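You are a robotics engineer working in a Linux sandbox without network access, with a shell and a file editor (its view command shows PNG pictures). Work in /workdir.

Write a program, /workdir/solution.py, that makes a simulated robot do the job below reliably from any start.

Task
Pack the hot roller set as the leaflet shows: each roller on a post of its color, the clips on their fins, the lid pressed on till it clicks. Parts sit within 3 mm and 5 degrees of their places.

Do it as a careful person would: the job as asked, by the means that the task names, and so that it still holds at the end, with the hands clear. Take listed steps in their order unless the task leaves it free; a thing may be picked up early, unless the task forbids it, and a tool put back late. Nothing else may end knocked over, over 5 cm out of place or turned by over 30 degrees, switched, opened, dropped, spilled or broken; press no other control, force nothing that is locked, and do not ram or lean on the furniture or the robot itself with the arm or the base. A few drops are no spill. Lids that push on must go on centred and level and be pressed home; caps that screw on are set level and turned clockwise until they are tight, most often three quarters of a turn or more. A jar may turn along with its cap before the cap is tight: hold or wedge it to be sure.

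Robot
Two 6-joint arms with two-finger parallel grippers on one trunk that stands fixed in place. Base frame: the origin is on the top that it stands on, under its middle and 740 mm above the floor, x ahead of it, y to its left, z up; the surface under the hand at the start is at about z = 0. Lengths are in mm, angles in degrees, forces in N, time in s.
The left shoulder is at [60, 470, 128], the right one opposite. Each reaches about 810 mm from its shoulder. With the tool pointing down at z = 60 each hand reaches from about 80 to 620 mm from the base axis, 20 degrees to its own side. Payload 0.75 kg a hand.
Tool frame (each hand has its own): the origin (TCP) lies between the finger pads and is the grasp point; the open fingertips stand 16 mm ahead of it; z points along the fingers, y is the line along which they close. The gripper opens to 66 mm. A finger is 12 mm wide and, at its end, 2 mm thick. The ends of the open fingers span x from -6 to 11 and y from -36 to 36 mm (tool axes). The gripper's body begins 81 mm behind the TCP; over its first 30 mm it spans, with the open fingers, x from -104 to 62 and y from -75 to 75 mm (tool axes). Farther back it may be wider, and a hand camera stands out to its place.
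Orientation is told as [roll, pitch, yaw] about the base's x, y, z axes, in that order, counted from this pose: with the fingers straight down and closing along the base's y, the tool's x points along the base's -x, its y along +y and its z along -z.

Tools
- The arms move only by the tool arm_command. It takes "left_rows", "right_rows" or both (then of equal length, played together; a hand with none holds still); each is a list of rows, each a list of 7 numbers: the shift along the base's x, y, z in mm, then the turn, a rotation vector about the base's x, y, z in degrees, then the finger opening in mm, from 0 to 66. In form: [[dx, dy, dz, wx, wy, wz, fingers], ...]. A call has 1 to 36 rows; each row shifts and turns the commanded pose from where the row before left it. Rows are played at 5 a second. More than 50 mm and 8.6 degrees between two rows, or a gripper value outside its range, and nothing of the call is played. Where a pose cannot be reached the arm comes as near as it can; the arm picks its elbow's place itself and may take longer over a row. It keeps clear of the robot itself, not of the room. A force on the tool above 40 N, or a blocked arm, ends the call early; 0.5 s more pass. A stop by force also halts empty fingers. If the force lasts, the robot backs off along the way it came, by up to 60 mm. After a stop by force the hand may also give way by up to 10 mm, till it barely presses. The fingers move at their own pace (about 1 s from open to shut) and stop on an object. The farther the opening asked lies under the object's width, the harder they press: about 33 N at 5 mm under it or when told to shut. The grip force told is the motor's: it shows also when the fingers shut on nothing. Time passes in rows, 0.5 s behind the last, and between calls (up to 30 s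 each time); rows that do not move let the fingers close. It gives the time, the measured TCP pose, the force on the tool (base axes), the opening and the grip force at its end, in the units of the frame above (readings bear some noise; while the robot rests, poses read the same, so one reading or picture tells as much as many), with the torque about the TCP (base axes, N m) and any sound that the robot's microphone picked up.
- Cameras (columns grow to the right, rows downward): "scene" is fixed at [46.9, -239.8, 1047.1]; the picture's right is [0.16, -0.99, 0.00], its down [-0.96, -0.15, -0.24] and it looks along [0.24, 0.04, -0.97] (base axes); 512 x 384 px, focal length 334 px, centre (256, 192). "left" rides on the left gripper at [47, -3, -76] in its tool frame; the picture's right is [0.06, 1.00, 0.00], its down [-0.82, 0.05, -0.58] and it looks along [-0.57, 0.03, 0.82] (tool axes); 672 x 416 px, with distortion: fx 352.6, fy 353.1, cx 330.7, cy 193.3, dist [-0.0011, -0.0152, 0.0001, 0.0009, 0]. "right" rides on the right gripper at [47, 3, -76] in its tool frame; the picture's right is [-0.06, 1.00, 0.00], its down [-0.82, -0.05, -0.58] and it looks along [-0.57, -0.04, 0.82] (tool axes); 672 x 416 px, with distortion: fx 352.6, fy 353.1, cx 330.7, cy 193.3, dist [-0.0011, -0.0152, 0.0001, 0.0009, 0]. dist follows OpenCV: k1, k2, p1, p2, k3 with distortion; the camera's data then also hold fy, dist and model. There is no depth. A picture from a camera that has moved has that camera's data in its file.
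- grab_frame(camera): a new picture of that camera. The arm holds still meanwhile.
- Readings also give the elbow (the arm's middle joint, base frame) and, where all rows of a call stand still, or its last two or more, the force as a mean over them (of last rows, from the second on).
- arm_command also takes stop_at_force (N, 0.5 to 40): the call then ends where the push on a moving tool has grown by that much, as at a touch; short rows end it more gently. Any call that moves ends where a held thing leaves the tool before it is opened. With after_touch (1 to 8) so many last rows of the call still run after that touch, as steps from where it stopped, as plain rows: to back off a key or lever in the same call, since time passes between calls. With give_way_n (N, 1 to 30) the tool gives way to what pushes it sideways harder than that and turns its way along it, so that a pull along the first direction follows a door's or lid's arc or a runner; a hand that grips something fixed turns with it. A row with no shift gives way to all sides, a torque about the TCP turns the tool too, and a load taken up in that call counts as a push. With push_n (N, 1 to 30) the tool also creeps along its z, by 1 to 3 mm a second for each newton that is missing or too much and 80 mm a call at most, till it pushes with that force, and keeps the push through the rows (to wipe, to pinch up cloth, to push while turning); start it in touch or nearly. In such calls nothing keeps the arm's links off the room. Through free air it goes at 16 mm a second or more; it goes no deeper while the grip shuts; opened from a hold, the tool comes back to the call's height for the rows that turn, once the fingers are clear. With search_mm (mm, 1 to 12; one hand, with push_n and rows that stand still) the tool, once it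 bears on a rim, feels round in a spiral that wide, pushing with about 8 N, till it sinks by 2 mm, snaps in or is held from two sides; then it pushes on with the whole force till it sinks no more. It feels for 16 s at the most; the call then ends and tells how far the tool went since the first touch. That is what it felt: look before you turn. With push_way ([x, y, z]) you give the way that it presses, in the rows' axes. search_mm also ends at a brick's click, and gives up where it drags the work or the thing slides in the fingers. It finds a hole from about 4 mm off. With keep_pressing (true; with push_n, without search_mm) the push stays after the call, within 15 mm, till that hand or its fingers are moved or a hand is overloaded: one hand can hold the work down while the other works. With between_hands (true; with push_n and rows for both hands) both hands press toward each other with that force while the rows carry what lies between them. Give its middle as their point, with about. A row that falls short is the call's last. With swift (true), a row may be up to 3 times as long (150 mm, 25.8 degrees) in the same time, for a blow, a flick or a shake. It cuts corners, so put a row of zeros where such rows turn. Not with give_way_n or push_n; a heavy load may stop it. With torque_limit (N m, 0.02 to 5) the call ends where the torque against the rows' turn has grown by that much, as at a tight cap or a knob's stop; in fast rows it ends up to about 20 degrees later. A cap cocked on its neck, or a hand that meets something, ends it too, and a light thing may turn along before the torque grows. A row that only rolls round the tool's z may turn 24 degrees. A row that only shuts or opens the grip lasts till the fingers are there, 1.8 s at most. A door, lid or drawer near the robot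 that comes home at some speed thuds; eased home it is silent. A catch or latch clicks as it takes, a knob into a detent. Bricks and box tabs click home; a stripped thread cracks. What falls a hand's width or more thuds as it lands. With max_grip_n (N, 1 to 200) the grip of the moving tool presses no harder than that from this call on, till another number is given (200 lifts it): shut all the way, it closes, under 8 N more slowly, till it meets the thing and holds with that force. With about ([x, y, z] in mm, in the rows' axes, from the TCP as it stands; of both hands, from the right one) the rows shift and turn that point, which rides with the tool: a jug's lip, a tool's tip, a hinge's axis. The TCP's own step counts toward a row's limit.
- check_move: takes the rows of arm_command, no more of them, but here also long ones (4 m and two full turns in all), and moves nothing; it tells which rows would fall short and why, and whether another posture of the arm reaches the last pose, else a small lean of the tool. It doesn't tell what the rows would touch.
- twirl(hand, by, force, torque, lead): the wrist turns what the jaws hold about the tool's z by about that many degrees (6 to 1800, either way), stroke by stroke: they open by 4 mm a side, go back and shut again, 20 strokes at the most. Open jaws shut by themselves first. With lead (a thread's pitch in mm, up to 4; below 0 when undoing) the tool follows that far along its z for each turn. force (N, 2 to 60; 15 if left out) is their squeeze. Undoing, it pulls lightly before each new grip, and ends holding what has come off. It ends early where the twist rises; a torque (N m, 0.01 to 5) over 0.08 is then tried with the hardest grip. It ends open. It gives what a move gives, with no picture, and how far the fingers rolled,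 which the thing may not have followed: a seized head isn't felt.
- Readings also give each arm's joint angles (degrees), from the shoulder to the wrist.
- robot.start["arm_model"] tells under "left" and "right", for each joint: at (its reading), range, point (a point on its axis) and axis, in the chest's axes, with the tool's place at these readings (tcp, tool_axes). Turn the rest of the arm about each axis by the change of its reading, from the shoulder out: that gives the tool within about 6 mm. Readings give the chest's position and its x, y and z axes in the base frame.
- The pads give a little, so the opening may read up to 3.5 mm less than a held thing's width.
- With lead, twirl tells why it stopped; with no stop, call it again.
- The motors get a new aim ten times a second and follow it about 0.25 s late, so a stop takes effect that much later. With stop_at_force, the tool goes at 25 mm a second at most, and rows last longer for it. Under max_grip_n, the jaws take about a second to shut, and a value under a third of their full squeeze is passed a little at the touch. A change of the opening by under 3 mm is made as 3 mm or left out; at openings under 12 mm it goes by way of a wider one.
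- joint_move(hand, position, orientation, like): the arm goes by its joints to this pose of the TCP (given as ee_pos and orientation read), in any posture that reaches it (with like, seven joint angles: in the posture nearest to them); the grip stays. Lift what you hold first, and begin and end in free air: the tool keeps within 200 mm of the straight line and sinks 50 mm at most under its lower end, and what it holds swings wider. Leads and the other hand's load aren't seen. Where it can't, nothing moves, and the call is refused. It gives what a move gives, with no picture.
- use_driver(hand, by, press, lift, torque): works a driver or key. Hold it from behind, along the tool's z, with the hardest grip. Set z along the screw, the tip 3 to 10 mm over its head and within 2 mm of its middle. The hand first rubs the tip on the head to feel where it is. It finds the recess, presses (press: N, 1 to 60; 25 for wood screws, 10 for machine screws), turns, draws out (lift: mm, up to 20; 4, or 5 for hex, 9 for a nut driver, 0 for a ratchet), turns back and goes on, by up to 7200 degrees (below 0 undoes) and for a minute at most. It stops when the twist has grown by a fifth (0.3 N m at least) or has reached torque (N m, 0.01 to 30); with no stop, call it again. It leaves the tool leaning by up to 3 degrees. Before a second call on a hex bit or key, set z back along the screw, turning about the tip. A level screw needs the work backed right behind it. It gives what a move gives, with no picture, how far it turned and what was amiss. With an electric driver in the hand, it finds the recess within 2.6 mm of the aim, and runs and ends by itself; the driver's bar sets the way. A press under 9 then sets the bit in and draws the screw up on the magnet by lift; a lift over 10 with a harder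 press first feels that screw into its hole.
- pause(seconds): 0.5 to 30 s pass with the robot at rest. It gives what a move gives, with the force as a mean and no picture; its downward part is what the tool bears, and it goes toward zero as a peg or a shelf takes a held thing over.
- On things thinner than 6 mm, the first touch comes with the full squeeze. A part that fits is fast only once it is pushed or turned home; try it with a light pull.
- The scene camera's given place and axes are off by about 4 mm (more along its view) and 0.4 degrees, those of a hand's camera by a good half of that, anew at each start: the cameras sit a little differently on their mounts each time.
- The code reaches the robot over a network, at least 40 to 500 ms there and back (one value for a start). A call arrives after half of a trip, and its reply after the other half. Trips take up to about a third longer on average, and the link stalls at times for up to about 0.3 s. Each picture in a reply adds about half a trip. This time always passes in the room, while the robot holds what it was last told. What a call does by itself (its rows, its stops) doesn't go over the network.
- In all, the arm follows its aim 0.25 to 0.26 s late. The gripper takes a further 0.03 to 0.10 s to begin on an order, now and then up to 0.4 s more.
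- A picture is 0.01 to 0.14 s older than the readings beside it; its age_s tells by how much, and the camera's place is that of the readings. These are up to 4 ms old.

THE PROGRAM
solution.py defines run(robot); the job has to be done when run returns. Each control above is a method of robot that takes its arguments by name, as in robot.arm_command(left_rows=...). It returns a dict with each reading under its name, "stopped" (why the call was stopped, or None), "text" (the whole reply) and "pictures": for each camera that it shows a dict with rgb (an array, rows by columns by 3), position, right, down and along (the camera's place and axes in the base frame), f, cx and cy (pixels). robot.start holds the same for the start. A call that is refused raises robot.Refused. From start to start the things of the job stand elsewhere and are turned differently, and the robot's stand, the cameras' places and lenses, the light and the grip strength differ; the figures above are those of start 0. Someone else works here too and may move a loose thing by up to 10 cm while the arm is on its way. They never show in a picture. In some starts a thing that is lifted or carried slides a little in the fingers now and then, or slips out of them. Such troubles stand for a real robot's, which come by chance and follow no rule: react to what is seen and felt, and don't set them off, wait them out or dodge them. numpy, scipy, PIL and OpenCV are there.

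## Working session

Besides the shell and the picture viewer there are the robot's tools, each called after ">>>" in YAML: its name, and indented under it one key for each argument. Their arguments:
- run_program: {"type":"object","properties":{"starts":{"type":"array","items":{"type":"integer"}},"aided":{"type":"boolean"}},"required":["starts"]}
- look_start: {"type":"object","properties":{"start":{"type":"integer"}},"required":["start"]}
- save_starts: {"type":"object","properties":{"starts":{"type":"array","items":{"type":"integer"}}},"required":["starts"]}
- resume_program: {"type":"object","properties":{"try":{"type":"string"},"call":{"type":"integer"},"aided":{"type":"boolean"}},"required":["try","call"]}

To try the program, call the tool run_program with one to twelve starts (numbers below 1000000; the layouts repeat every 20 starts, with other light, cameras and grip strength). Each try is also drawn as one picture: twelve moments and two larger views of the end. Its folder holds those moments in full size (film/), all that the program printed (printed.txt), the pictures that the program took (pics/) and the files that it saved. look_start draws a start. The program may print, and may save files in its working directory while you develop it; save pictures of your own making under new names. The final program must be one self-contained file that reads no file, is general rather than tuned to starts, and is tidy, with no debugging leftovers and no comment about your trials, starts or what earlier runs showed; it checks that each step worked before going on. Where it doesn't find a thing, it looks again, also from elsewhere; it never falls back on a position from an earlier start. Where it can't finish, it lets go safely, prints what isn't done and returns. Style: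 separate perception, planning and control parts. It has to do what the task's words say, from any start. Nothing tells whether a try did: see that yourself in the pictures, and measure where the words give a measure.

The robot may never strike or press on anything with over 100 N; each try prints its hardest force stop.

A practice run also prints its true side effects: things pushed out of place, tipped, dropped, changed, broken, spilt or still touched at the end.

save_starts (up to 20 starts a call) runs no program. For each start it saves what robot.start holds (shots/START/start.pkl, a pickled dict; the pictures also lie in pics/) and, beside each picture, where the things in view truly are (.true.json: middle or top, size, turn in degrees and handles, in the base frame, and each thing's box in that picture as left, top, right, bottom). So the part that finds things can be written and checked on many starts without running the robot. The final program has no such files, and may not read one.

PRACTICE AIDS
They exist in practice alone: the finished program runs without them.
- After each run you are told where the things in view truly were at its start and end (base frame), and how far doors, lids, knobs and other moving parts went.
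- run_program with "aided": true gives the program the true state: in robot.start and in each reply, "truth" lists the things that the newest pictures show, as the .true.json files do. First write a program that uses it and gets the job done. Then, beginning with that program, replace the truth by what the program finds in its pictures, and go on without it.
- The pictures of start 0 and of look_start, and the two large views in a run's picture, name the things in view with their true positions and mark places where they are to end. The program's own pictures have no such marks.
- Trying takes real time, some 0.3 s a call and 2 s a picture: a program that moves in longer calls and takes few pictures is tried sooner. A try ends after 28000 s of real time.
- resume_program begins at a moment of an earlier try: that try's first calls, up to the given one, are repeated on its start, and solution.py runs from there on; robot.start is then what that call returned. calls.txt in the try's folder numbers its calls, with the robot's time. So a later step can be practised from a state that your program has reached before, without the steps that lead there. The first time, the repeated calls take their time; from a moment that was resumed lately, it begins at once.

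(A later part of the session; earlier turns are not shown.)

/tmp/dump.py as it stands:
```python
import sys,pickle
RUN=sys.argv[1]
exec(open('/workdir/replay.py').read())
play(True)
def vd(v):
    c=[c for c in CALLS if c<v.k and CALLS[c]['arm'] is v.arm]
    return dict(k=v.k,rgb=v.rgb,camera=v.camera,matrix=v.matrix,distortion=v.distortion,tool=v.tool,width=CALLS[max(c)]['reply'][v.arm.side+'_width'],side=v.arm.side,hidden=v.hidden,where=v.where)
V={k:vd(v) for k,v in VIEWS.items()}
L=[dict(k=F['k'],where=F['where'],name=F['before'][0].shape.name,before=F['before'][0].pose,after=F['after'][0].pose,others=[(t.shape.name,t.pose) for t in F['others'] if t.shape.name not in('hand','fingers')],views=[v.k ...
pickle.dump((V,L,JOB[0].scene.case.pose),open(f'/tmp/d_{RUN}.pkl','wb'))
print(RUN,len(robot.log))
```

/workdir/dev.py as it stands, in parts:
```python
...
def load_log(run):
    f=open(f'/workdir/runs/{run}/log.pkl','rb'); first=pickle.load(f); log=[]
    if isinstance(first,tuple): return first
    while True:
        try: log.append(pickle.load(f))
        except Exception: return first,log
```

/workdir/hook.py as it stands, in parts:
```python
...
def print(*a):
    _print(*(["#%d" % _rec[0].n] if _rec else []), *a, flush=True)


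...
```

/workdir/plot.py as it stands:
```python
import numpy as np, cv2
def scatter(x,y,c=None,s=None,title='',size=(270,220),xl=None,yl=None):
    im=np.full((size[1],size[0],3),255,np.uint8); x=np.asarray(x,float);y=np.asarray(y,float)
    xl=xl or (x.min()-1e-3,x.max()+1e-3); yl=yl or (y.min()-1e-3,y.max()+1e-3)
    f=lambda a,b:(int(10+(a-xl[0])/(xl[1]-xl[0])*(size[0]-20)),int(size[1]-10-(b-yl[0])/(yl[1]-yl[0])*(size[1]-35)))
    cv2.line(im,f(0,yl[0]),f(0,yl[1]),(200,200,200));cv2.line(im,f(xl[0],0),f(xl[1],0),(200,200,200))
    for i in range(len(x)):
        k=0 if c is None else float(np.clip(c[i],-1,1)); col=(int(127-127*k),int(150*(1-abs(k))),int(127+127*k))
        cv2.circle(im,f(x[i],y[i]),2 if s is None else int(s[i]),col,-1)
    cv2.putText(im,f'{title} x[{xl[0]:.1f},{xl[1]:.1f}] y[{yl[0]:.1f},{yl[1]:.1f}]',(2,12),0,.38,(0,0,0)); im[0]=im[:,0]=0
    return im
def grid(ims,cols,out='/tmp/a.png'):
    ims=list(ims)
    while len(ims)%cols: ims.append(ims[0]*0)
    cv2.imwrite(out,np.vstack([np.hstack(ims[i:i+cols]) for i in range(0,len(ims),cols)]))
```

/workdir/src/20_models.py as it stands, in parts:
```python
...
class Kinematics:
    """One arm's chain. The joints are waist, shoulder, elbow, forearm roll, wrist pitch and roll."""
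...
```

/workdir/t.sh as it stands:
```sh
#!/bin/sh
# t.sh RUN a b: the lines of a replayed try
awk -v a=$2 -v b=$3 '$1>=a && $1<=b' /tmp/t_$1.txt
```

>>> run_program:
  starts: [132,133,134,135,136,137,138,139,140,130,121,125]

```text
start 132: the program ran to its end; ended at 818 s after 544 calls; force stops 0; side effects: none; picture: runs/014_start132/film.png
truly, at the start (base frame, mm): large hot roller middle [469.0, -209.0, 41.0], turned -128.0 degrees; large hot roller middle [344.0, -394.0, 42.0], turned 109.0 degrees; large hot roller middle [448.0, -416.0, 42.0], turned 170.0 degrees; medium hot roller middle [470.0, -314.0, 41.0], turned -82.0 degrees; medium hot roller middle [397.0, -245.0, 41.0], turned -90.0 degrees; medium hot roller middle [517.0, -395.0, 42.0], turned -144.0 degrees; small hot roller middle [394.0, -292.0, 41.0], turned -149.0 degrees; small hot roller middle [311.0, -322.0, 41.0], turned 161.0 degrees; small hot roller middle [331.0, -227.0, 41.0], turned 38.0 degrees; roller clip middle [175.0, -240.0, 23.0], turned 84.0 degrees; roller clip middle [267.0, -411.0, 29.0], turned 5.0 degrees; roller case lid middle [398.0, 198.0, 59.0], turned -84.0 degrees; hot roller case middle [358.0, -80.0, 52.0], turned -90.0 degrees; roller board middle [358.0, -80.0, 5.0], turned -90.0 degrees; blue guest towel middle [348.0, -602.0, 22.0], its own corners [[424.0, -700.0, 3.0], [329.0, -637.0, 3.0], [217.0, -639.0, 35.0], [402.0, -454.0, 13.0]], 30% lying open; hot roller leaflet middle [644.0, -142.0, 133.0], turned -89.0 degrees
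truly, at the end (base frame, mm): large hot roller middle [402.0, -52.0, 83.0], turned 154.0 degrees; large hot roller middle [402.0, -94.0, 83.0], turned -131.0 degrees; medium hot roller middle [351.0, -52.0, 83.0], turned -38.0 degrees; medium hot roller middle [351.0, -94.0, 83.0], turned -63.0 degrees; medium hot roller middle [351.0, -10.0, 83.0], turned -99.0 degrees; small hot roller middle [308.0, -52.0, 83.0], turned 161.0 degrees; small hot roller middle [307.0, -94.0, 83.0], turned 80.0 degrees; roller clip middle [309.0, -149.0, 70.0], turned 90.0 degrees; roller clip middle [406.0, -148.0, 74.0], turned 90.0 degrees; roller clip middle [357.0, -149.0, 70.0], turned -90.0 degrees; roller case lid middle [398.0, 198.0, 59.0], turned -85.0 degrees; blue guest towel middle [348.0, -602.0, 22.0], its own corners [[424.0, -700.0, 3.0], [329.0, -637.0, 3.0], [217.0, -639.0, 34.0], [401.0, -454.0, 13.0]], 30% lying open; lavender guest soap middle [417.0, 380.0, 19.0], turned -86.0 degrees; bamboo drain grid middle [450.0, 478.0, 19.0], turned -2.0 degrees; lavender guest soap middle [483.0, 380.0, 19.0], turned -93.0 degrees; soap board middle [563.0, 430.0, 4.0], turned -90.0 degrees
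#317 doubt ['clip 2']
#319 doubt ['clip 2']
#346 doubt ['clip 2']
#348 doubt ['clip 2']
#366 lid: no lid is within reach
#382 lid: no lid is within reach
#398 lid: no lid is within reach
#414 lid: no lid is within reach
#430 lid: no lid is within reach
#446 lid: no lid is within reach
#462 lid: no lid is within reach
#478 lid: no lid is within reach
#494 lid: no lid is within reach
#510 lid: no lid is within reach
#526 lid: no lid is within reach
#542 lid: no lid is within reach
#544 Not in place: lid
#544 t 818.0 cpu 71

start 133: the program ran to its end; ended at 1074 s after 678 calls; force stops 0; side effects: none; picture: runs/014_start133/film.png
truly, at the start (base frame, mm): large hot roller middle [461.0, -122.0, 41.0], turned 87.0 degrees; large hot roller middle [428.0, -326.0, 42.0], turned -76.0 degrees; large hot roller middle [335.0, -197.0, 41.0], turned 177.0 degrees; medium hot roller middle [481.0, -196.0, 41.0], turned 49.0 degrees; medium hot roller middle [362.0, -323.0, 42.0], turned -72.0 degrees; medium hot roller middle [497.0, -259.0, 42.0], turned -12.0 degrees; small hot roller middle [305.0, -273.0, 42.0], turned 101.0 degrees; small hot roller middle [310.0, -316.0, 42.0], turned -134.0 degrees; small hot roller middle [399.0, -131.0, 41.0], turned -34.0 degrees; roller clip middle [160.0, -156.0, 19.0], turned 153.0 degrees; roller clip middle [242.0, -219.0, 28.0], turned 23.0 degrees; roller clip middle [399.0, -201.0, 28.0], turned 84.0 degrees; roller case lid middle [402.0, 309.0, 59.0], turned 99.0 degrees; hot roller case middle [358.0, 20.0, 52.0], turned -90.0 degrees; roller board middle [358.0, 20.0, 5.0], turned -90.0 degrees; blue guest towel middle [348.0, -502.0, 22.0], its own corners [[424.0, -600.0, 3.0],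 [329.0, -537.0, 3.0], [217.0, -539.0, 34.0], [401.0, -354.0, 13.0]], 30% lying open
truly, at the end (base frame, mm): large hot roller middle [401.0, 48.0, 83.0], turned 117.0 degrees; large hot roller middle [402.0, 7.0, 83.0], turned -31.0 degrees; large hot roller middle [402.0, 91.0, 82.0], turned -116.0 degrees; medium hot roller middle [352.0, 48.0, 83.0], turned 86.0 degrees; medium hot roller middle [352.0, 91.0, 82.0], turned 12.0 degrees; medium hot roller middle [352.0, 6.0, 83.0], turned 24.0 degrees; small hot roller middle [308.0, 6.0, 83.0], turned 135.0 degrees; small hot roller middle [308.0, 48.0, 83.0], turned -93.0 degrees; small hot roller middle [308.0, 90.0, 82.0], turned -16.0 degrees; roller clip middle [180.0, -410.0, 19.0], turned 98.0 degrees; roller clip middle [406.0, -49.0, 70.0], turned -90.0 degrees; roller clip middle [359.0, -48.0, 70.0], turned 90.0 degrees; roller case lid middle [402.0, 309.0, 59.0], turned 99.0 degrees; blue guest towel middle [348.0, -502.0, 22.0], its own corners [[424.0, -600.0, 3.0], [329.0, -537.0, 3.0], [216.0, -539.0, 34.0], [401.0, -354.0, 13.0]], 30% lying open; lavender guest soap middle [417.0, 480.0, 19.0], turned -86.0 degrees; bamboo drain grid middle [450.0, 578.0, 19.0], turned -2.0 degrees
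#306 clip 1: the clip slipped out of the hand
#384 clip 3: the clip is no longer where it was
#410 clip 3: the clip is no longer where it was
#436 clip 3: the clip is no longer where it was
#468 clip 3: the clip is no longer where it was
#494 clip 3: the clip is no longer where it was
#520 clip 3: the clip is no longer where it was
#546 clip 3: the clip is no longer where it was
#572 clip 3: the clip is no longer where it was
#598 clip 3: the clip is no longer where it was
#624 clip 3: the clip is no longer where it was
#650 clip 3: the clip is no longer where it was
#676 clip 3: the clip is no longer where it was
#678 Not in place: clip 3, lid
#678 t 1074.0 cpu 136

start 134: the simulator could not run this start; take another

start 135: the simulator could not run this start; take another

start 136: the program ran to its end; ended at 675 s after 389 calls; force stops 0; side effects: hr medium is still touched; picture: runs/014_start136/film.png
truly, at the start (base frame, mm): large hot roller middle [421.0, -128.0, 41.0], turned 5.0 degrees; large hot roller middle [390.0, -302.0, 42.0], turned -53.0 degrees; large hot roller middle [353.0, -143.0, 42.0], turned 91.0 degrees; medium hot roller middle [452.0, -280.0, 42.0], turned 6.0 degrees; medium hot roller middle [387.0, -193.0, 42.0], turned 3.0 degrees; medium hot roller middle [511.0, -289.0, 42.0], turned 79.0 degrees; small hot roller middle [496.0, -210.0, 42.0], turned 23.0 degrees; small hot roller middle [305.0, -319.0, 42.0], turned -89.0 degrees; small hot roller middle [480.0, -110.0, 41.0], turned -70.0 degrees; roller clip middle [203.0, -149.0, 29.0], turned 21.0 degrees; roller clip middle [134.0, -149.0, 19.0], turned 105.0 degrees; roller clip middle [300.0, -124.0, 28.0], turned -6.0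 degrees; roller case lid middle [387.0, 313.0, 59.0], turned -13.0 degrees; hot roller case middle [358.0, 20.0, 53.0], turned -90.0 degrees; roller board middle [358.0, 20.0, 5.0], turned -90.0 degrees; blue guest towel middle [348.0, -502.0, 22.0], its own corners [[424.0, -600.0, 3.0], [329.0, -537.0, 3.0], [217.0, -539.0, 35.0], [402.0, -355.0, 13.0]], 30% lying open
truly, at the end (base frame, mm): large hot roller middle [402.0, 48.0, 83.0], turned 18.0 degrees; large hot roller middle [402.0, 6.0, 83.0], turned -14.0 degrees; large hot roller middle [402.0, 91.0, 83.0], turned 138.0 degrees; medium hot roller middle [452.0, -280.0, 42.0], turned 6.0 degrees; medium hot roller middle [308.0, -468.0, 250.0], turned 0.0 degrees; medium hot roller middle [511.0, -289.0, 42.0], turned 79.0 degrees; small hot roller middle [496.0, -210.0, 42.0], turned 23.0 degrees; small hot roller middle [305.0, -319.0, 42.0], turned -89.0 degrees; small hot roller middle [480.0, -110.0, 41.0], turned -70.0 degrees; roller clip middle [203.0, -149.0, 28.0], turned 21.0 degrees; roller clip middle [134.0, -149.0, 19.0], turned 105.0 degrees; roller clip middle [300.0, -124.0, 28.0], turned -6.0 degrees; roller case lid middle [387.0, 313.0, 59.0], turned -13.0 degrees; blue guest towel middle [348.0, -502.0, 22.0], its own corners [[424.0, -600.0, 3.0], [329.0, -537.0, 3.0], [217.0, -539.0, 35.0], [401.0, -354.0, 13.0]], 30% lying open; lavender guest soap middle [417.0, 480.0, 19.0], turned -86.0 degrees; bamboo drain grid middle [450.0, 578.0, 19.0], turned -2.0 degrees
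s not able to get there
#303 pink roller 3: the right arm was not able to get there
#305 pink roller 3: the right arm was not able to get there
#307 pink roller 3: the right arm was not able to get there
#309 pink roller 3: the right arm was not able to get there
#311 pink roller 3: the right arm was not able to get there
#313 pink roller 3: the right arm was not able to get there
#315 clip 1: the right arm was not able to get there
#317 clip 1: the right arm was not able to get there
#319 clip 1: the right arm was not able to get there
#321 clip 1: the right arm was not able to get there
#323 clip 1: the right arm was not able to get there
#325 clip 1: the right arm was not able to get there
#327 clip 1: the right arm was not able to get there
#329 clip 1: the right arm was not able to get there
#331 clip 1: the right arm was not able to get there
#333 clip 1: the right arm was not able to get there
#335 clip 1: the right arm was not able to get there
#337 clip 1: the right arm was not able to get there
#339 clip 2: the right arm was not able to get there
#341 clip 2: the right arm was not able to get there
#343 clip 2: the right arm was not able to get there
#345 clip 2: the right arm was not able to get there
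#347 clip 2: the right arm was not able to get there
#349 clip 2: the right arm was not able to get there
#351 clip 2: the right arm was not able to get there
#353 clip 2: the right arm was not able to get there
#355 clip 2: the right arm was not able to get there
#357 clip 2: the right arm was not able to get there
#359 clip 2: the right arm was not able to get there
#361 clip 2: the right arm was not able to get there
#363 clip 3: the right arm was not able to get there
#365 clip 3: the right arm was not able to get there
#367 clip 3: the right arm was not able to get there
#369 clip 3: the right arm was not able to get there
#371 clip 3: the right arm was not able to get there
#373 clip 3: the right arm was not able to get there
#375 clip 3: the right arm was not able to get there
#377 clip 3: the right arm was not able to get there
#379 clip 3: the right arm was not able to get there
#381 clip 3: the right arm was not able to get there
#383 clip 3: the right arm was not able to get there
#385 clip 3: the right arm was not able to get there
#387 the right arm was not able to get there
#389 Not in place: purple roller 1, purple roller 2, purple roller 3, pink roller 1, pink roller 2, pink roller 3, clip 1, clip 2, clip 3, lid
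#389 t 674.7 cpu 87

start 137: the program ran to its end; ended at 858 s after 500 calls; force stops 0; side effects: none; picture: runs/014_start137/film.png
truly, at the start (base frame, mm): large hot roller middle [376.0, -81.0, 41.0], turned 79.0 degrees; large hot roller middle [512.0, -209.0, 41.0], turned -137.0 degrees; large hot roller middle [331.0, -159.0, 41.0], turned -90.0 degrees; medium hot roller middle [317.0, -274.0, 42.0], turned 174.0 degrees; medium hot roller middle [436.0, -172.0, 41.0], turned 124.0 degrees; medium hot roller middle [248.0, -256.0, 42.0], turned 29.0 degrees; small hot roller middle [425.0, -70.0, 41.0], turned -166.0 degrees; small hot roller middle [460.0, -233.0, 42.0], turned 120.0 degrees; small hot roller middle [494.0, -62.0, 41.0], turned -137.0 degrees; roller clip middle [130.0, -139.0, 19.0], turned 63.0 degrees; roller clip middle [207.0, -97.0, 28.0], turned 6.0 degrees; roller clip middle [378.0, -272.0, 29.0], turned -104.0 degrees; roller case lid middle [358.0, 305.0, 59.0], turned 0.0 degrees; hot roller case middle [358.0, 70.0, 52.0], turned -90.0 degrees; roller board middle [358.0, 70.0, 5.0], turned -90.0 degrees; blue guest towel middle [348.0, -452.0, 22.0], its own corners [[424.0, -550.0, 3.0], [329.0, -487.0, 3.0], [217.0, -489.0, 35.0], [402.0, -304.0, 13.0]], 30% lying open
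truly, at the end (base frame, mm): large hot roller middle [403.0, 140.0, 83.0], turned 95.0 degrees; large hot roller middle [402.0, 56.0, 83.0], turned -82.0 degrees; large hot roller middle [402.0, 99.0, 83.0], turned -74.0 degrees; medium hot roller middle [352.0, 98.0, 83.0], turned -166.0 degrees; medium hot roller middle [352.0, 140.0, 83.0], turned -165.0 degrees; medium hot roller middle [352.0, 56.0, 83.0], turned 40.0 degrees; small hot roller middle [308.0, 98.0, 83.0], turned -156.0 degrees; small hot roller middle [308.0, 140.0, 83.0], turned -169.0 degrees; small hot roller middle [308.0, 56.0, 83.0], turned -122.0 degrees; roller clip middle [312.0, 1.0, 70.0], turned 90.0 degrees; roller clip middle [360.0, 1.0, 70.0], turned 90.0 degrees; roller clip middle [407.0, 1.0, 70.0], turned -90.0 degrees; roller case lid middle [358.0, 70.0, 94.0], turned -90.0 degrees; blue guest towel middle [348.0, -452.0, 22.0], its own corners [[424.0, -550.0, 3.0], [329.0, -487.0, 3.0], [216.0, -489.0, 34.0], [401.0, -304.0, 13.0]], 30% lying open; lavender guest soap middle [417.0, 530.0, 19.0], turned -86.0 degrees; lavender guest soap middle [483.0, 530.0, 19.0], turned -93.0 degrees
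#373 clip 1: the clip slipped out of the hand
#374 clip 1: the clip slipped out of the hand
#500 The set is packed and shut.
#500 t 857.8 cpu 87

start 138: the program ran to its end; ended at 682 s after 379 calls; force stops 0; side effects: none; picture: runs/014_start138/film.png
truly, at the start (base frame, mm): large hot roller middle [379.0, -277.0, 41.0], turned 58.0 degrees; large hot roller middle [501.0, -324.0, 42.0], turned 117.0 degrees; large hot roller middle [318.0, -308.0, 41.0], turned 13.0 degrees; medium hot roller middle [368.0, -363.0, 42.0], turned 6.0 degrees; medium hot roller middle [472.0, -238.0, 41.0], turned -148.0 degrees; medium hot roller middle [448.0, -190.0, 41.0], turned -8.0 degrees; small hot roller middle [430.0, -292.0, 41.0], turned 11.0 degrees; small hot roller middle [491.0, -189.0, 41.0], turned 169.0 degrees; small hot roller middle [331.0, -195.0, 41.0], turned -90.0 degrees; roller clip middle [159.0, -180.0, 11.0], turned 140.0 degrees; roller clip middle [259.0, -212.0, 28.0], turned 159.0 degrees; roller clip middle [252.0, -347.0, 29.0], turned -34.0 degrees; roller case lid middle [358.0, 205.0, 59.0], turned 0.0 degrees; hot roller case middle [358.0, -30.0, 52.0], turned -90.0 degrees; roller board middle [358.0, -30.0, 5.0], turned -90.0 degrees; blue guest towel middle [348.0, -552.0, 22.0], its own corners [[424.0, -650.0, 3.0], [329.0, -587.0, 3.0], [217.0, -589.0, 35.0], [401.0, -404.0, 13.0]], 30% lying open
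truly, at the end (base frame, mm): large hot roller middle [402.0, -2.0, 83.0], turned 94.0 degrees; large hot roller middle [402.0, 40.0, 83.0], turned 165.0 degrees; large hot roller middle [402.0, -44.0, 83.0], turned 42.0 degrees; medium hot roller middle [352.0, -44.0, 83.0], turned 57.0 degrees; medium hot roller middle [352.0, -2.0, 83.0], turned -118.0 degrees; medium hot roller middle [352.0, 40.0, 83.0], turned 21.0 degrees; small hot roller middle [308.0, -44.0, 83.0], turned 26.0 degrees; small hot roller middle [308.0, 40.0, 83.0], turned -163.0 degrees; small hot roller middle [308.0, -2.0, 83.0], turned -89.0 degrees; roller clip middle [310.0, -99.0, 70.0], turned 90.0 degrees; roller clip middle [359.0, -98.0, 70.0], turned 90.0 degrees; roller clip middle [405.0, -99.0, 70.0], turned -90.0 degrees; roller case lid middle [358.0, -30.0, 94.0], turned -90.0 degrees; blue guest towel middle [348.0, -552.0, 22.0], its own corners [[424.0, -650.0, 3.0], [329.0, -587.0, 3.0], [216.0, -589.0, 34.0], [402.0, -404.0, 13.0]], 30% lying open; lavender guest soap middle [417.0, 430.0, 19.0], turned -86.0 degrees; bamboo drain grid middle [450.0, 528.0, 19.0], turned -2.0 degrees
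#282 clip 2: the right arm was not able to get there
#283 clip 2: the right arm was stopped in row 3 (right hand): the arm was blocked (forearm on the robot's body); the commanded pose is now the measured one
#318 clip 3: the place for the clip is taken
#379 The set is packed and shut.
#379 t 682.1 cpu 65

start 139: the simulator could not run this start; take another

start 140: the program ran to its end; ended at 889 s after 551 calls; force stops 0; side effects: none; picture: runs/014_start140/film.png
truly, at the start (base frame, mm): large hot roller middle [302.0, -202.0, 41.0], turned 36.0 degrees; large hot roller middle [386.0, -261.0, 41.0], turned -48.0 degrees; large hot roller middle [475.0, -216.0, 41.0], turned -175.0 degrees; medium hot roller middle [517.0, -307.0, 42.0], turned -155.0 degrees; medium hot roller middle [423.0, -199.0, 41.0], turned 117.0 degrees; medium hot roller middle [305.0, -374.0, 42.0], turned -90.0 degrees; small hot roller middle [166.0, -366.0, 11.0], turned 87.0 degrees; small hot roller middle [358.0, -181.0, 41.0], turned -162.0 degrees; small hot roller middle [354.0, -372.0, 42.0], turned -34.0 degrees; roller clip middle [137.0, -191.0, 19.0], turned 25.0 degrees; roller clip middle [215.0, -242.0, 28.0], turned -25.0 degrees; roller clip middle [285.0, -321.0, 29.0], turned 23.0 degrees; roller case lid middle [352.0, 191.0, 59.0], turned 179.0 degrees; lavender guest soap middle [417.0, 430.0, 19.0], turned -86.0 degrees; bamboo drain grid middle [450.0, 528.0, 19.0], turned -2.0 degrees; lavender guest soap middle [483.0, 430.0, 19.0], turned -93.0 degrees
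truly, at the end (base frame, mm): large hot roller middle [401.0, -44.0, 83.0], turned 46.0 degrees; large hot roller middle [402.0, 40.0, 83.0], turned -26.0 degrees; large hot roller middle [401.0, -2.0, 83.0], turned -152.0 degrees; medium hot roller middle [352.0, 41.0, 83.0], turned -109.0 degrees; medium hot roller middle [351.0, -44.0, 83.0], turned 147.0 degrees; medium hot roller middle [351.0, -2.0, 83.0], turned -57.0 degrees; small hot roller middle [165.0, -366.0, 11.0], turned 87.0 degrees; small hot roller middle [308.0, -2.0, 83.0], turned -156.0 degrees; small hot roller middle [308.0, 40.0, 83.0], turned 4.0 degrees; roller clip middle [406.0, -99.0, 70.0], turned -90.0 degrees; roller clip middle [357.0, -98.0, 70.0], turned -90.0 degrees; roller clip middle [311.0, -98.0, 70.0], turned -90.0 degrees; roller case lid middle [352.0, 191.0, 59.0], turned 179.0 degrees; blue guest towel middle [349.0, -552.0, 22.0], its own corners [[425.0, -649.0, 3.0], [329.0, -586.0, 3.0], [217.0, -589.0, 35.0], [402.0, -404.0, 13.0]], 30% lying open; lavender guest soap middle [417.0, 430.0, 19.0], turned -86.0 degrees; bamboo drain grid middle [450.0, 528.0, 19.0], turned -2.0 degrees
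#159 purple roller 3: the purple roller is no longer where it was
#300 pink roller 3: the fingers missed the pink roller
#314 pink roller 3: the fingers missed the pink roller
#328 pink roller 3: the fingers missed the pink roller
#373 pink roller 3: the fingers missed the pink roller
#387 pink roller 3: the fingers missed the pink roller
#401 pink roller 3: the fingers missed the pink roller
#415 pink roller 3: the fingers missed the pink roller
#429 pink roller 3: the fingers missed the pink roller
#443 pink roller 3: the fingers missed the pink roller
#457 pink roller 3: the fingers missed the pink roller
#472 pink roller 3: the fingers missed the pink roller
#480 pink roller 3: the right arm was not able to get there
#551 Not in place: pink roller 3, lid
#551 t 888.6 cpu 182

start 130: the program ran to its end; ended at 9 s after 6 calls; force stops 0; side effects: none; picture: runs/014_start130/film.png
truly, at the start (base frame, mm): large hot roller middle [483.0, -195.0, 41.0], turned 80.0 degrees; large hot roller middle [510.0, -292.0, 41.0], turned -89.0 degrees; large hot roller middle [324.0, -197.0, 41.0], turned 16.0 degrees; medium hot roller middle [298.0, -118.0, 41.0], turned 102.0 degrees; medium hot roller middle [396.0, -274.0, 41.0], turned 169.0 degrees; medium hot roller middle [262.0, -323.0, 42.0], turned 154.0 degrees; small hot roller middle [351.0, -253.0, 41.0], turned -138.0 degrees; small hot roller middle [408.0, -198.0, 41.0], turned -90.0 degrees; small hot roller middle [398.0, -332.0, 42.0], turned 79.0 degrees; roller clip middle [258.0, -221.0, 28.0], turned -31.0 degrees; roller clip middle [146.0, -166.0, 19.0], turned -24.0 degrees; roller clip middle [214.0, -316.0, 29.0], turned 167.0 degrees; roller case lid middle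 [398.0, 260.0, 59.0], turned -87.0 degrees; hot roller case middle [358.0, 20.0, 52.0], turned -90.0 degrees; roller board middle [358.0, 20.0, 5.0], turned -90.0 degrees; hot roller leaflet middle [637.0, 5.0, 133.0], turned -90.0 degrees
truly, at the end (base frame, mm): large hot roller middle [483.0, -195.0, 41.0], turned 80.0 degrees; large hot roller middle [510.0, -292.0, 41.0], turned -89.0 degrees; large hot roller middle [324.0, -197.0, 41.0], turned 16.0 degrees; medium hot roller middle [298.0, -118.0, 41.0], turned 102.0 degrees; medium hot roller middle [396.0, -274.0, 41.0], turned 169.0 degrees; medium hot roller middle [262.0, -323.0, 42.0], turned 154.0 degrees; small hot roller middle [351.0, -253.0, 41.0], turned -138.0 degrees; small hot roller middle [408.0, -198.0, 41.0], turned -90.0 degrees; small hot roller middle [398.0, -332.0, 42.0], turned 79.0 degrees; roller clip middle [258.0, -221.0, 28.0], turned -31.0 degrees; roller clip middle [146.0, -166.0, 19.0], turned -24.0 degrees; roller clip middle [214.0, -316.0, 29.0], turned 167.0 degrees; roller case lid middle [398.0, 260.0, 59.0], turned -87.0 degrees; blue guest towel middle [348.0, -502.0, 22.0], its own corners [[424.0, -600.0, 3.0], [329.0, -537.0, 3.0], [216.0, -539.0, 34.0], [401.0, -354.0, 13.0]], 30% lying open; hot roller case middle [358.0, 20.0, 52.0], turned -90.0 degrees; roller board middle [358.0, 20.0, 5.0], turned -90.0 degrees
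#4 Cannot go on: the left arm was not able to get there
#5 the left arm was not able to get there
#6 Not in place: teal roller 1, teal roller 2, teal roller 3, purple roller 1, purple roller 2, purple roller 3, pink roller 1, pink roller 2, pink roller 3, clip 1, clip 2, clip 3, lid
#6 t 8.8 cpu 1

start 121: the simulator could not run this start; take another

start 125: the program ran to its end; ended at 719 s after 432 calls; force stops 0; side effects: hr small is still touched; picture: runs/014_start125/film.png
truly, at the start (base frame, mm): large hot roller middle [464.0, -113.0, 41.0], turned -42.0 degrees; large hot roller middle [373.0, -252.0, 42.0], turned -91.0 degrees; large hot roller middle [393.0, -164.0, 42.0], turned -94.0 degrees; medium hot roller middle [496.0, -252.0, 42.0], turned 64.0 degrees; medium hot roller middle [424.0, -243.0, 42.0], turned 179.0 degrees; medium hot roller middle [405.0, -331.0, 42.0], turned 86.0 degrees; small hot roller middle [361.0, -325.0, 42.0], turned 44.0 degrees; small hot roller middle [470.0, -198.0, 42.0], turned 168.0 degrees; small hot roller middle [314.0, -206.0, 42.0], turned 139.0 degrees; roller clip middle [112.0, -164.0, 19.0], turned 66.0 degrees; roller clip middle [231.0, -195.0, 29.0], turned 37.0 degrees; roller clip middle [290.0, -319.0, 29.0], turned -107.0 degrees; roller case lid middle [352.0, 303.0, 59.0], turned -128.0 degrees; hot roller case middle [358.0, 20.0, 53.0], turned -90.0 degrees; roller board middle [358.0, 20.0, 5.0], turned -90.0 degrees; blue guest towel middle [349.0, -502.0, 22.0], its own corners [[425.0, -599.0, 3.0], [329.0, -536.0, 3.0], [217.0, -539.0, 35.0], [402.0, -355.0, 13.0]], 30% lying open
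truly, at the end (base frame, mm): large hot roller middle [402.0, 49.0, 83.0], turned -21.0 degrees; large hot roller middle [401.0, 7.0, 83.0], turned -74.0 degrees; large hot roller middle [402.0, 91.0, 83.0], turned -32.0 degrees; medium hot roller middle [352.0, 48.0, 83.0], turned 99.0 degrees; medium hot roller middle [352.0, 7.0, 83.0], turned -140.0 degrees; medium hot roller middle [352.0, 91.0, 83.0], turned 175.0 degrees; small hot roller middle [293.0, -452.0, 242.0], turned 59.0 degrees; small hot roller middle [308.0, 90.0, 83.0], turned -158.0 degrees; small hot roller middle [308.0, 49.0, 83.0], turned 156.0 degrees; roller clip middle [112.0, -164.0, 19.0], turned 66.0 degrees; roller clip middle [231.0, -195.0, 28.0], turned 37.0 degrees; roller clip middle [290.0, -318.0, 29.0], turned -107.0 degrees; roller case lid middle [352.0, 303.0, 59.0], turned -128.0 degrees; blue guest towel middle [349.0, -502.0, 22.0], its own corners [[425.0, -599.0, 3.0], [329.0, -536.0, 3.0], [217.0, -539.0, 35.0], [401.0, -354.0, 13.0]], 30% lying open; bamboo towel tray middle [628.0, -480.0, 14.0], turned -90.0 degrees
r 3: the right arm was not able to get there
#344 pink roller 3: the right arm was not able to get there
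#346 pink roller 3: the right arm was not able to get there
#348 pink roller 3: the right arm was not able to get there
#350 pink roller 3: the right arm was not able to get there
#352 pink roller 3: the right arm was not able to get there
#354 pink roller 3: the right arm was not able to get there
#356 pink roller 3: the right arm was not able to get there
#358 clip 1: the right arm was not able to get there
#360 clip 1: the right arm was not able to get there
#362 clip 1: the right arm was not able to get there
#364 clip 1: the right arm was not able to get there
#366 clip 1: the right arm was not able to get there
#368 clip 1: the right arm was not able to get there
#370 clip 1: the right arm was not able to get there
#372 clip 1: the right arm was not able to get there
#374 clip 1: the right arm was not able to get there
#376 clip 1: the right arm was not able to get there
#378 clip 1: the right arm was not able to get there
#380 clip 1: the right arm was not able to get there
#382 clip 2: the right arm was not able to get there
#384 clip 2: the right arm was not able to get there
#386 clip 2: the right arm was not able to get there
#388 clip 2: the right arm was not able to get there
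#390 clip 2: the right arm was not able to get there
#392 clip 2: the right arm was not able to get there
#394 clip 2: the right arm was not able to get there
#396 clip 2: the right arm was not able to get there
#398 clip 2: the right arm was not able to get there
#400 clip 2: the right arm was not able to get there
#402 clip 2: the right arm was not able to get there
#404 clip 2: the right arm was not able to get there
#406 clip 3: the right arm was not able to get there
#408 clip 3: the right arm was not able to get there
#410 clip 3: the right arm was not able to get there
#412 clip 3: the right arm was not able to get there
#414 clip 3: the right arm was not able to get there
#416 clip 3: the right arm was not able to get there
#418 clip 3: the right arm was not able to get there
#420 clip 3: the right arm was not able to get there
#422 clip 3: the right arm was not able to get there
#424 clip 3: the right arm was not able to get there
#426 clip 3: the right arm was not able to get there
#428 clip 3: the right arm was not able to get there
#430 the right arm was not able to get there
#432 Not in place: pink roller 3, clip 1, clip 2, clip 3, lid
#432 t 719.0 cpu 68
```

```bash
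cd /workdir && for s in 134 135 139 121; do echo == $s; ls -la runs/014_start$s | tail -n +4 | awk '{print $5,$8,$9}' | tr '\n' ';'; ls runs/014_start$s/pics | tail -1; head -c 900 runs/014_start$s/printed.txt; done; cp -r src old/src_014; (for s in 130 136 125 132 133; do python3 dump.py 014_start$s; done > /tmp/o1 2>&1 &) ; (for s in 140 138 137 134 135 139 121; do python3 dump.py 014_start$s; done > /tmp/o2 2>&1 &); sleep 20; ./t.sh 014_start130 0 10
```

```text
== 134
36864 19:22 .link;112038421 19:22 log.pkl;20480 19:22 pics;660 19:20 printed.txt;86440 18:55 solution.py;755_left.png
#276 purple roller 3: no purple roller is within reach
#308 purple roller 3: no purple roller is within reach
#340 purple roller 3: no purple roller is within reach
#372 purple roller 3: no purple roller is within reach
#404 purple roller 3: no purple roller is within reach
#436 purple roller 3: no purple roller is within reach
#468 purple roller 3: no purple roller is within reach
#500 purple roller 3: no purple roller is within reach
#532 purple roller 3: no purple roller is within reach
#564 purple roller 3: no purple roller is within reach
#596 purple roller 3: no purple roller is within reach
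#628 purple roller 3: no purple roller is within reach
== 135
32768 19:22 .link;72187394 19:22 log.pkl;20480 19:22 pics;603 19:21 printed.txt;86440 18:55 solution.py;552_right.png
#248 pink roller 3: the pink roller slipped out of the hand
#262 pink roller 3: the pink roller is no longer where it was
#272 pink roller 3: the pink roller is no longer where it was
#282 pink roller 3: the pink roller is no longer where it was
#311 pink roller 3: no pink roller is within reach
#341 pink roller 3: no pink roller is within reach
#371 pink roller 3: no pink roller is within reach
#401 pink roller 3: no pink roller is within reach
#431 pink roller 3: no pink roller is within reach
#461 pink roller 3: no pink roller is within reach
#491 pink roller 3: no pink roller is within reach
== 139
32768 19:22 .link;83025581 19:22 log.pkl;20480 19:22 pics;990 19:21 printed.txt;86440 18:57 solution.py;546_right.png
#134 purple roller 1: the purple roller is no longer where it was
#180 purple roller 2: the purple roller is no longer where it was
#202 purple roller 2: the purple roller is no longer where it was
#228 purple roller 2: the purple roller is no longer where it was
#230 purple roller 2: the purple roller is no longer where it was
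#252 purple roller 2: the purple roller is no longer where it was
#279 purple roller 2: the purple roller is no longer where it was
#307 purple roller 2: the purple roller is no longer where it was
#340 purple roller 2: the purple roller is no longer where it was
#362 purple roller 2: the purple roller is no longer where it was
#394 purple roller 2: the purple roller is no longer where it was
#396 purple roller 2: the purple roller is no longer where it was
#422 purple roller 2: the purple roller is no longer where it was
#444 purple roller 3: the purple roller is== 121
36864 19:22 .link;93560388 19:22 log.pkl;20480 19:22 pics;441 19:22 printed.txt;86440 18:55 solution.py;641_right.png
#328 clip 3: the clip cannot be taken as it lies
#360 clip 3: the clip cannot be taken as it lies
#392 clip 3: the clip cannot be taken as it lies
#424 clip 3: the clip cannot be taken as it lies
#456 clip 3: the clip cannot be taken as it lies
#488 clip 3: the clip cannot be taken as it lies
#520 clip 3: the clip cannot be taken as it lies
#552 clip 3: the clip cannot be taken as it lies
#584 clip 3: the clip cannot be taken as it lies
1 r t/park/travel/go 9 tcp [302 -468 261] err [2. 2.3 0.9] 0.2 F [3 1 2] w 66.0 
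2 l ook_at/travel/go 10 tcp [343 79 338] err [68.6 -97.2 31.1] 1.8 F [1 0 -1] w 66.0 stopped in row 10 (left hand): the arm was blocked; the comm
3 l ook_at/travel/go 5 tcp [343 79 338] err [68.6 -97.2 31.1] 1.8 F [0 0 0] w 66.0 
4 l ook_at/travel/go 5 tcp [344 79 338] err [68.7 -97.1 31.1] 1.8 F [-1 0 -1] w 66.0 
4 >>> Cannot go on: the left arm was not able to get there
5 l h/park/travel/go 13 tcp [344 79 338] err [43.6 -390.8 78.] 53.1 F [0 0 1] w 66.0 
5 >>> the left arm was not able to get there
6 r h/park/travel/go 1 tcp [301 -470 261] err [1.1 0.3 0.7] 0.3 F [2 1 2] w 66.0 
6 >>> Not in place: teal roller 1, teal roller 2, teal roller 3, purple roller 1, purple roller 2, purple roller 3, pink roller 1, pink roller 2, pink roller 3, clip 1, clip 2, clip 3, lid
```

```bash
cd /workdir && python3 - <<'E'
exec(open('dev.py').read())
st,log=load_log('014_start130')
K=Kinematics(st['arm_model']['left'],np.array(st['chest position']))
for n,a,r in log[1:5]:
    print(np.array(a['left_rows']).round(1)[:12].tolist()); print(r['stopped'],'|',r['left_ee_pos'],r['left_orientation'],r['left_joint angles'],[ (k,v) for k,v in r.items() if 'reach' in k])
E
```

```text
[[-10.3, 14.9, 9.0, -0.9, -0.6, 0.1, 66.0], [-6.8, 15.2, 10.0, -0.8, -0.6, -4.5, 66.0], [-7.1, 14.0, 16.3, -1.3, -1.1, -7.1, 66.0], [-7.9, 15.1, 14.5, -1.1, -1.3, -7.1, 66.0], [-8.7, 16.0, 12.5, -1.0, -1.5, -7.1, 66.0], [-9.4, 16.7, 10.5, -0.8, -1.6, -7.1, 66.0], [-10.0, 17.3, 8.4, -0.7, -1.8, -7.1, 66.0], [-10.1, 17.0, 6.0, -0.5, -1.9, -6.7, 66.0], [-7.0, 11.4, 2.9, -0.3, -1.3, -4.5, 66.0], [-3.5, 5.7, 1.1, -0.1, -0.7, -2.2, 66.0]]
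stopped in row 10 (left hand): the arm was blocked; the commanded pose is now the measured one | [343.4, 79.3, 338.0] [-0.1, -10.5, -52.1] [54.2, 41.4, 0.0, 1.3, -0.4, 126.8, 1.8] []
[[-12.1, 15.4, 6.7, -0.8, -0.5, 0.1, 66.0], [-16.4, 26.2, -5.7, 0.3, 0.1, -0.6, 66.0], [-20.3, 28.8, -14.5, 0.4, 0.2, -0.6, 66.0], [-13.0, 18.2, -12.3, 0.2, 0.1, -0.4, 66.0], [-6.4, 8.9, -6.7, 0.1, 0.1, -0.2, 66.0]]
None | [343.4, 79.3, 338.0] [-0.1, -10.5, -52.1] [54.2, 41.4, 0.0, 1.3, -0.4, 126.8, 1.8] [('left hand out of reach, approached as far as the arm can', 'row 1 (row 1: joint 3, 5 at its end (1 is at the shoulder); short by 21.0 mm and 1.0 degrees)')]
[[-9.5, 12.3, -1.6, 0.0, 0.1, 0.3, 66.0], [-17.4, 25.5, -5.7, 0.3, 0.1, -0.8, 66.0], [-20.3, 28.8, -14.5, 0.4, 0.2, -0.6, 66.0], [-13.0, 18.2, -12.3, 0.2, 0.1, -0.4, 66.0], [-6.4, 8.9, -6.7, 0.1, 0.1, -0.2, 66.0]]
None | [343.5, 79.4, 338.0] [-0.1, -10.5, -52.1] [54.2, 41.4, 0.0, 1.3, -0.4, 126.8, 1.8] [('left hand out of reach, approached as far as the arm can', 'row 1 (row 1: joint 3, 5 at its end (1 is at the shoulder); short by 15.0 mm and 0.0 degrees)')]
[[-9.4, 12.1, -1.6, 0.0, 0.1, 0.3, 66.0], [7.3, 26.5, -1.3, 0.5, 0.3, 2.3, 66.0], [16.4, 35.0, -2.0, 0.8, 0.6, 4.5, 66.0], [12.3, 36.6, -3.3, 0.7, 0.7, 4.6, 66.0], [7.9, 37.7, -4.8, 0.7, 0.8, 4.7, 66.0], [3.2, 38.2, -6.3, 0.6, 0.9, 4.8, 66.0], [-1.7, 38.1, -8.0, 0.5, 1.0, 4.9, 66.0], [-6.7, 37.2, -9.7, 0.5, 1.0, 5.0, 66.0], [-11.6, 35.5, -11.6, 0.4, 1.1, 5.2, 66.0], [-16.2, 33.0, -13.6, 0.3, 1.2, 5.3, 66.0], [-19.6, 28.5, -14.9, 0.1, 1.2, 5.2, 66.0], [-15.1, 16.9, -11.0, 0.0, 0.8, 3.5, 66.0]]
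None | [343.5, 79.4, 338.0] [-0.1, -10.5, -52.1] [54.1, 41.4, 0.0, 1.3, -0.4, 126.8, 1.8] [('left hand out of reach, approached as far as the arm can', 'row 1 (row 1: joint 3, 5 at its end (1 is at the shoulder); short by 15.0 mm and 0.0 degrees)')]
```

```bash
cd /workdir && sleep 200; cat /tmp/o1 /tmp/o2; for s in 136 125; do k=$(grep -m1 "not able" /tmp/t_014_start$s.txt | cut -d' ' -f1); echo == $s $k; ./t.sh 014_start$s $((k-4)) $((k+3)) | cut -c1-190; done
```

```text
014_start130 6
014_start136 389
014_start125 432
014_start132 544
014_start140 551
014_start138 379
== 136 177
173 r ake/pick/pick/go 2 tcp [380 -196 105] err [-1.1 -0.6 -0.7] 0.1 F [0 -2 1] w 33.8 
174 r e/pick/pick/feel 12 tcp [382 -195 60] err [1.1 0.1 0.9] 0.2 F [0 0 2] w 33.8 
175 r e/pick/pick/feel 4 tcp [381 -195 51] err [-0.1 0. -0.2] 0.2 F [0 0 1] w 33.8 
176 r e/pick/pick/grip 2 tcp [381 -195 50] F [0 0 2] w 26.0 
177 r t_down/travel/go 17 tcp [106 21 199] err [116.7 -3.7 8.9] 2.5 F [1 -5 -2] w 25.2 foot [112.8 21.2 157.1] t0.5 
177 >>> purple roller 1: the right arm was not able to get there
178 r free_hand/go 1 tcp [106 21 199] err [-0.2 0.1 0.1] 0.1 F [1 -2 -1] w 25.2 foot [112.6 21.3 157.2] t0.5 
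179 r t_down/travel/go 5 tcp [105 22 199] err [116.4 -3.5 8.9] 2.6 F [1 -3 -1] w 25.2 foot [112.5 21.3 157.1] t0.5 
179 >>> purple roller 1: the right arm was not able to get there
180 r free_hand/go 1 tcp [105 22 199] err [-0.1 0. -0.1] 0.0 F [1 -2 -1] w 25.2 foot [112.4 21.4 157.] t0.5 
== 125 338
334 r ake/pick/pick/go 1 tcp [410 -321 59] err [-0.5 -0.6 -2.] 0.6 F [1 0 0] w 42.9 
335 r e/pick/pick/feel 7 tcp [410 -320 38] err [-0.9 -0.1 -0.3] 0.2 F [0 1 1] w 42.9 
336 r e/pick/pick/feel 4 tcp [411 -320 30] err [-0.2 0.2 -0.4] 0.2 F [1 0 2] w 42.9 
337 r e/pick/pick/grip 2 tcp [410 -320 29] F [0 0 2] w 20.3 
338 r t_down/travel/go 26 tcp [465 -475 205] err [-68.4 10.8 -1.5] 1.8 F [-5 2 -2] w 20.3 foot [461.3 -465.9 148.3] t1.7 
338 >>> pink roller 3: the right arm was not able to get there
339 r free_hand/go 1 tcp [466 -475 205] err [1. -0.4 -0.1] 0.0 F [-2 1 -1] w 20.3 foot [462.4 -466.2 148.2] t1.7 
340 r t_down/travel/go 10 tcp [460 -480 217] err [-73.8 5.8 11.] 3.3 F [-5 1 0] w 20.3 foot [455.8 -469.9 160.9] t1.2 
340 >>> pink roller 3: the right arm was not able to get there
341 r free_hand/go 1 tcp [459 -480 218] err [-0.1 -0.1 0.4] 0.1 F [-4 2 -1] w 20.3 foot [455.7 -470. 161.3] t1.2 
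```

```bash
cd /workdir && python3 - <<'E'
exec(open('dev.py').read())
for run,ks in (('014_start136',[177,179]),('014_start125',[338,340]),('014_start138',[282,283]),('014_start140',[480])):
    st,log=load_log(run)
    for k in ks:
        n,a,r=log[k-1]; print(run,k,r['stopped'],'|',r['right_ee_pos'],r['right_orientation'],r['right_joint angles'],[ v for k,v in r.items() if 'reach' in k or 'short' in k], r['text'][r['text'].index('right_elbow'):][:420].replace('\n',' ; '))
E
grep PLAN /tmp/t_014_start136.txt | tail -1;  grep PLAN /tmp/t_014_start125.txt | tail -1; ./t.sh 014_start138 275 290 | cut -c1-200
```

```text
014_start136 177 None | [102.6, 22.3, 195.4] [0.9, -44.3, -2.9] [101.0, 31.1, 0.0, 61.9, -43.3, 96.6, 102.1] ["row 14 (row 14: the arm would meet the robot's body; short by 41.0 mm and 1.0 degrees)"] right_elbow: [21.0, -268.2, 354.0] ; right hand out of reach, approached as far as the arm can: row 14 (row 14: the arm would meet the robot's body; short by 41.0 mm and 1.0 degrees) ; right joints allow a turn about the tool's z of: [70.0, -160.0] ; chest position: [0.0, 0.1, 127.9] ; chest axes: [[1.0, 0.0, 0.0], [0.0, 1.0, 0.0], [0.0, 0.0, 1.0]]
014_start136 179 None | [102.3, 22.5, 195.4] [0.9, -44.3, -3.0] [101.1, 31.2, 0.0, 61.8, -43.2, 96.7, 102.2] ["row 1 (row 1: the arm would meet the robot's body; short by 15.0 mm and 0.0 degrees)"] right_elbow: [20.0, -267.9, 354.1] ; right hand out of reach, approached as far as the arm can: row 1 (row 1: the arm would meet the robot's body; short by 15.0 mm and 0.0 degrees) ; right joints allow a turn about the tool's z of: [70.0, -160.0] ; chest position: [0.0, 0.1, 127.9] ; chest axes: [[1.0, 0.0, 0.0], [0.0, 1.0, 0.0], [0.0, 0.0, 1.0]]
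014_start125 338 None | [465.5, -473.3, 213.1] [9.1, 64.2, -52.7] [-18.6, 34.3, 0.0, 64.2, 50.5, 125.3, 53.3] ['row 24 (row 24: joint 5 at its end (1 is at the shoulder); short by 21.0 mm and 1.0 degrees)'] right_elbow: [266.9, -539.2, 342.0] ; right hand out of reach, approached as far as the arm can: row 24 (row 24: joint 5 at its end (1 is at the shoulder); short by 21.0 mm and 1.0 degrees) ; right joints allow a turn about the tool's z of: [120.0, -220.0] ; chest position: [-0.0, -0.1, 128.2] ; chest axes: [[1.0, 0.0, 0.0], [0.0, 1.0, 0.0], [0.0, 0.0, 1.0]]
014_start125 340 None | [460.0, -478.4, 225.7] [9.1, 65.2, -55.2] [-20.0, 32.1, 0.0, 66.0, 52.3, 125.2, 55.1] ['row 8 (row 8: joint 5 at its end (1 is at the shoulder); short by 36.0 mm and 1.0 degrees)'] right_elbow: [257.1, -542.0, 351.0] ; right hand out of reach, approached as far as the arm can: row 8 (row 8: joint 5 at its end (1 is at the shoulder); short by 36.0 mm and 1.0 degrees) ; right joints allow a turn about the tool's z of: [120.0, -230.0] ; chest position: [-0.0, -0.1, 128.2] ; chest axes: [[1.0, 0.0, 0.0], [0.0, 1.0, 0.0], [0.0, 0.0, 1.0]]
014_start138 282 None | [106.1, -145.8, 110.0] [-5.0, -54.4, -39.4] [98.8, 25.7, 0.0, 93.6, -29.8, 107.0, 144.2] ["row 21 (row 21: the arm would meet the robot's body; short by 26.0 mm and 0.0 degrees)"] right_elbow: [32.0, -288.2, 373.1] ; right hand out of reach, approached as far as the arm can: row 21 (row 21: the arm would meet the robot's body; short by 26.0 mm and 0.0 degrees) ; right joints allow a turn about the tool's z of: [30.0, -20.0] ; the right forearm leant on something, up to 12 N ; chest position: [0.1, -0.0, 128.1] ; chest axes: [[1.0, 0.0, 0.0], [0.0, 1.0, 0.0], [0.0, 0.0, 1.0]]
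014_start138 283 stopped in row 3 (right hand): the arm was blocked (forearm on the robot's body); the commanded pose is now the measured one | [106.0, -147.9, 130.6] [-7.0, -55.4, -37.4] [98.9, 24.2, 0.0, 92.3, -30.6, 110.5, 141.7] [] right_elbow: [33.2, -294.9, 377.2] ; right joints allow a turn about the tool's z of: [30.0, -140.0] ; the right forearm leant on something, up to 44 N ; chest position: [0.1, -0.0, 128.1] ; chest axes: [[1.0, 0.0, 0.0], [0.0, 1.0, 0.0], [0.0, 0.0, 1.0]] ; hardest press of base, trunk or arm so far: 43 N ; stops so far: 1 ; stopped in row 3 (right hand): the arm was blocked (forearm on the robot's body); the commanded pose is now 
014_start140 480 None | [144.3, -363.9, 98.6] [8.5, 5.8, -178.9] [64.8, -36.3, 0.0, 147.8, -9.4, 73.8, -112.8] ["row 3 (row 3: the arm would meet the robot's body; short by 6.0 mm and 0.0 degrees)"] right_elbow: [5.0, -586.9, 404.9] ; right hand out of reach, approached as far as the arm can: row 3 (row 3: the arm would meet the robot's body; short by 6.0 mm and 0.0 degrees) ; right joints allow a turn about the tool's z of: [280.0, -60.0] ; chest position: [-0.0, 0.1, 128.1] ; chest axes: [[1.0, 0.0, 0.0], [0.0, 1.0, 0.0], [0.0, 0.0, 1.0]]
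170 >>> PLAN right purple roller [388.4 -194.9 40.4] tilt 0 slot None cost 28.7 pad [-5. 0. 37.] across [0. 1. 0.] lean 45 45
331 >>> PLAN right pink roller [431.8 -308.1 18.] tilt 89 slot None cost 18.6 pad [-6. 0. 57.] across [-0. -1. 0.] lean 25 64
275 r insert/seat/feel 18 tcp [364 -96 90] err [1.2 1.1 41.8] 0.9 F [0 0 0] w 18.3 foot [361.9 -96.4 54.4] t1.0 STOP
276 r ert/release/grip 2 tcp [364 -97 90] F [-1 -1 0] w 30.0 
277 r nsert/release/go 5 tcp [365 -97 136] err [0.8 -0.3 -3.9] 0.4 F [0 0 -2] w 30.0 
278 r ook_at/travel/go 14 tcp [350 -168 186] err [0.3 -1.2 0.1] 0.6 F [3 3 2] w 65.9 
279 fit check/locate_case/fit_case case 1058 0.76 rot [0.1 0. 0.2] d [2.9 0.7 0.9] at [362.1 -27.2 53.8]
279 fit insert/check/sits_right clip 85 1.0 rot [-0.3 -0. 0.] d [0.7 -0.3 0.6] at [364.4 -97.7 71.7]
280 r ook_at/travel/go 8 tcp [140 -234 155] err [0.7 0.9 -0.6] 0.3 F [2 2 0] w 65.9 
281 fit update/update/update clip 83 0.98 rot [-1.7 -0.1 -8.4] d [-0.4 -0. 1.1] at [164.4 -179.3 12.3]
281 fit take/inspect/refine clip 84 0.99 rot [0. 0. -0.1] d [-0.1 -0.3 0.6] at [164.2 -179.6 12.9]
282 r nspect/travel/go 22 tcp [106 -134 106] err [-1.7 -0.3 46.8] 1.2 F [0 0 2] w 65.9 
282 >>> clip 2: the right arm was not able to get there
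283 r ook_at/travel/go 18 tcp [106 -136 126] err [-111.3 238.2 -32.8] 83.4 F [1 0 0] w 65.9 stopped in row 3 (right hand): the arm was blocked (forearm 
283 >>> clip 2: the right arm was stopped in row 3 (right hand): the arm was blocked (forearm on the robot's body); the commanded pose is now the measured one
284 r ook_at/travel/go 17 tcp [220 -378 145] err [2.4 -4.3 -14.6] 2.4 F [1 1 0] w 65.9 
285 fit update/update/update clip 87 1.0 rot [-0.4 1.2 -2.8] d [-0.5 0. 1.] at [258.3 -346.9 29.2]
285 fit update/update/update clip 21 0.7 rot [0.5 -2.1 3.9] d [-1.3 -1.2 -0.] at [154. -184.5 18.8]
285 fit take/inspect/refine clip 87 1.0 rot [0. -0.3 -0.1] d [-0.3 -0.2 0.6] at [258.1 -347. 29.8]
286 r nspect/travel/go 7 tcp [242 -372 109] err [-2.1 -2.8 -3.1] 0.7 F [1 0 1] w 65.9 
287 fit update/update/update clip 175 0.84 rot [-0.2 1.6 -1.6] d [0.4 1.1 -0.5] at [259.3 -346.5 27.8]
287 fit take/inspect/refine clip 177 0.86 rot [-0.1 -0. -0.1] d [0. 0. -0.1] at [259.3 -346.4 27.6]
287 >>> PLAN right clip [259.3 -346.4 27.6] tilt 2 slot clip 2 cost 2.8 pad [0. 0. 31.] across [0. 1. 0.] lean 15 16
288 r ake/pick/pick/go 4 tcp [258 -346 82] err [-2.1 -0.6 -4.5] 0.8 F [0 0 2] w 42.1 
289 fit pick/pick/confirm clip 83 0.8 rot [0.2 -0. -1.4] d [-0.2 -0.9 1.2] at [259.2 -347.3 28.8]
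290 r ake/pick/pick/go 1 tcp [257 -348 77] err [-3. -2. -2.9] 0.8 F [3 2 0] w 42.1 
```

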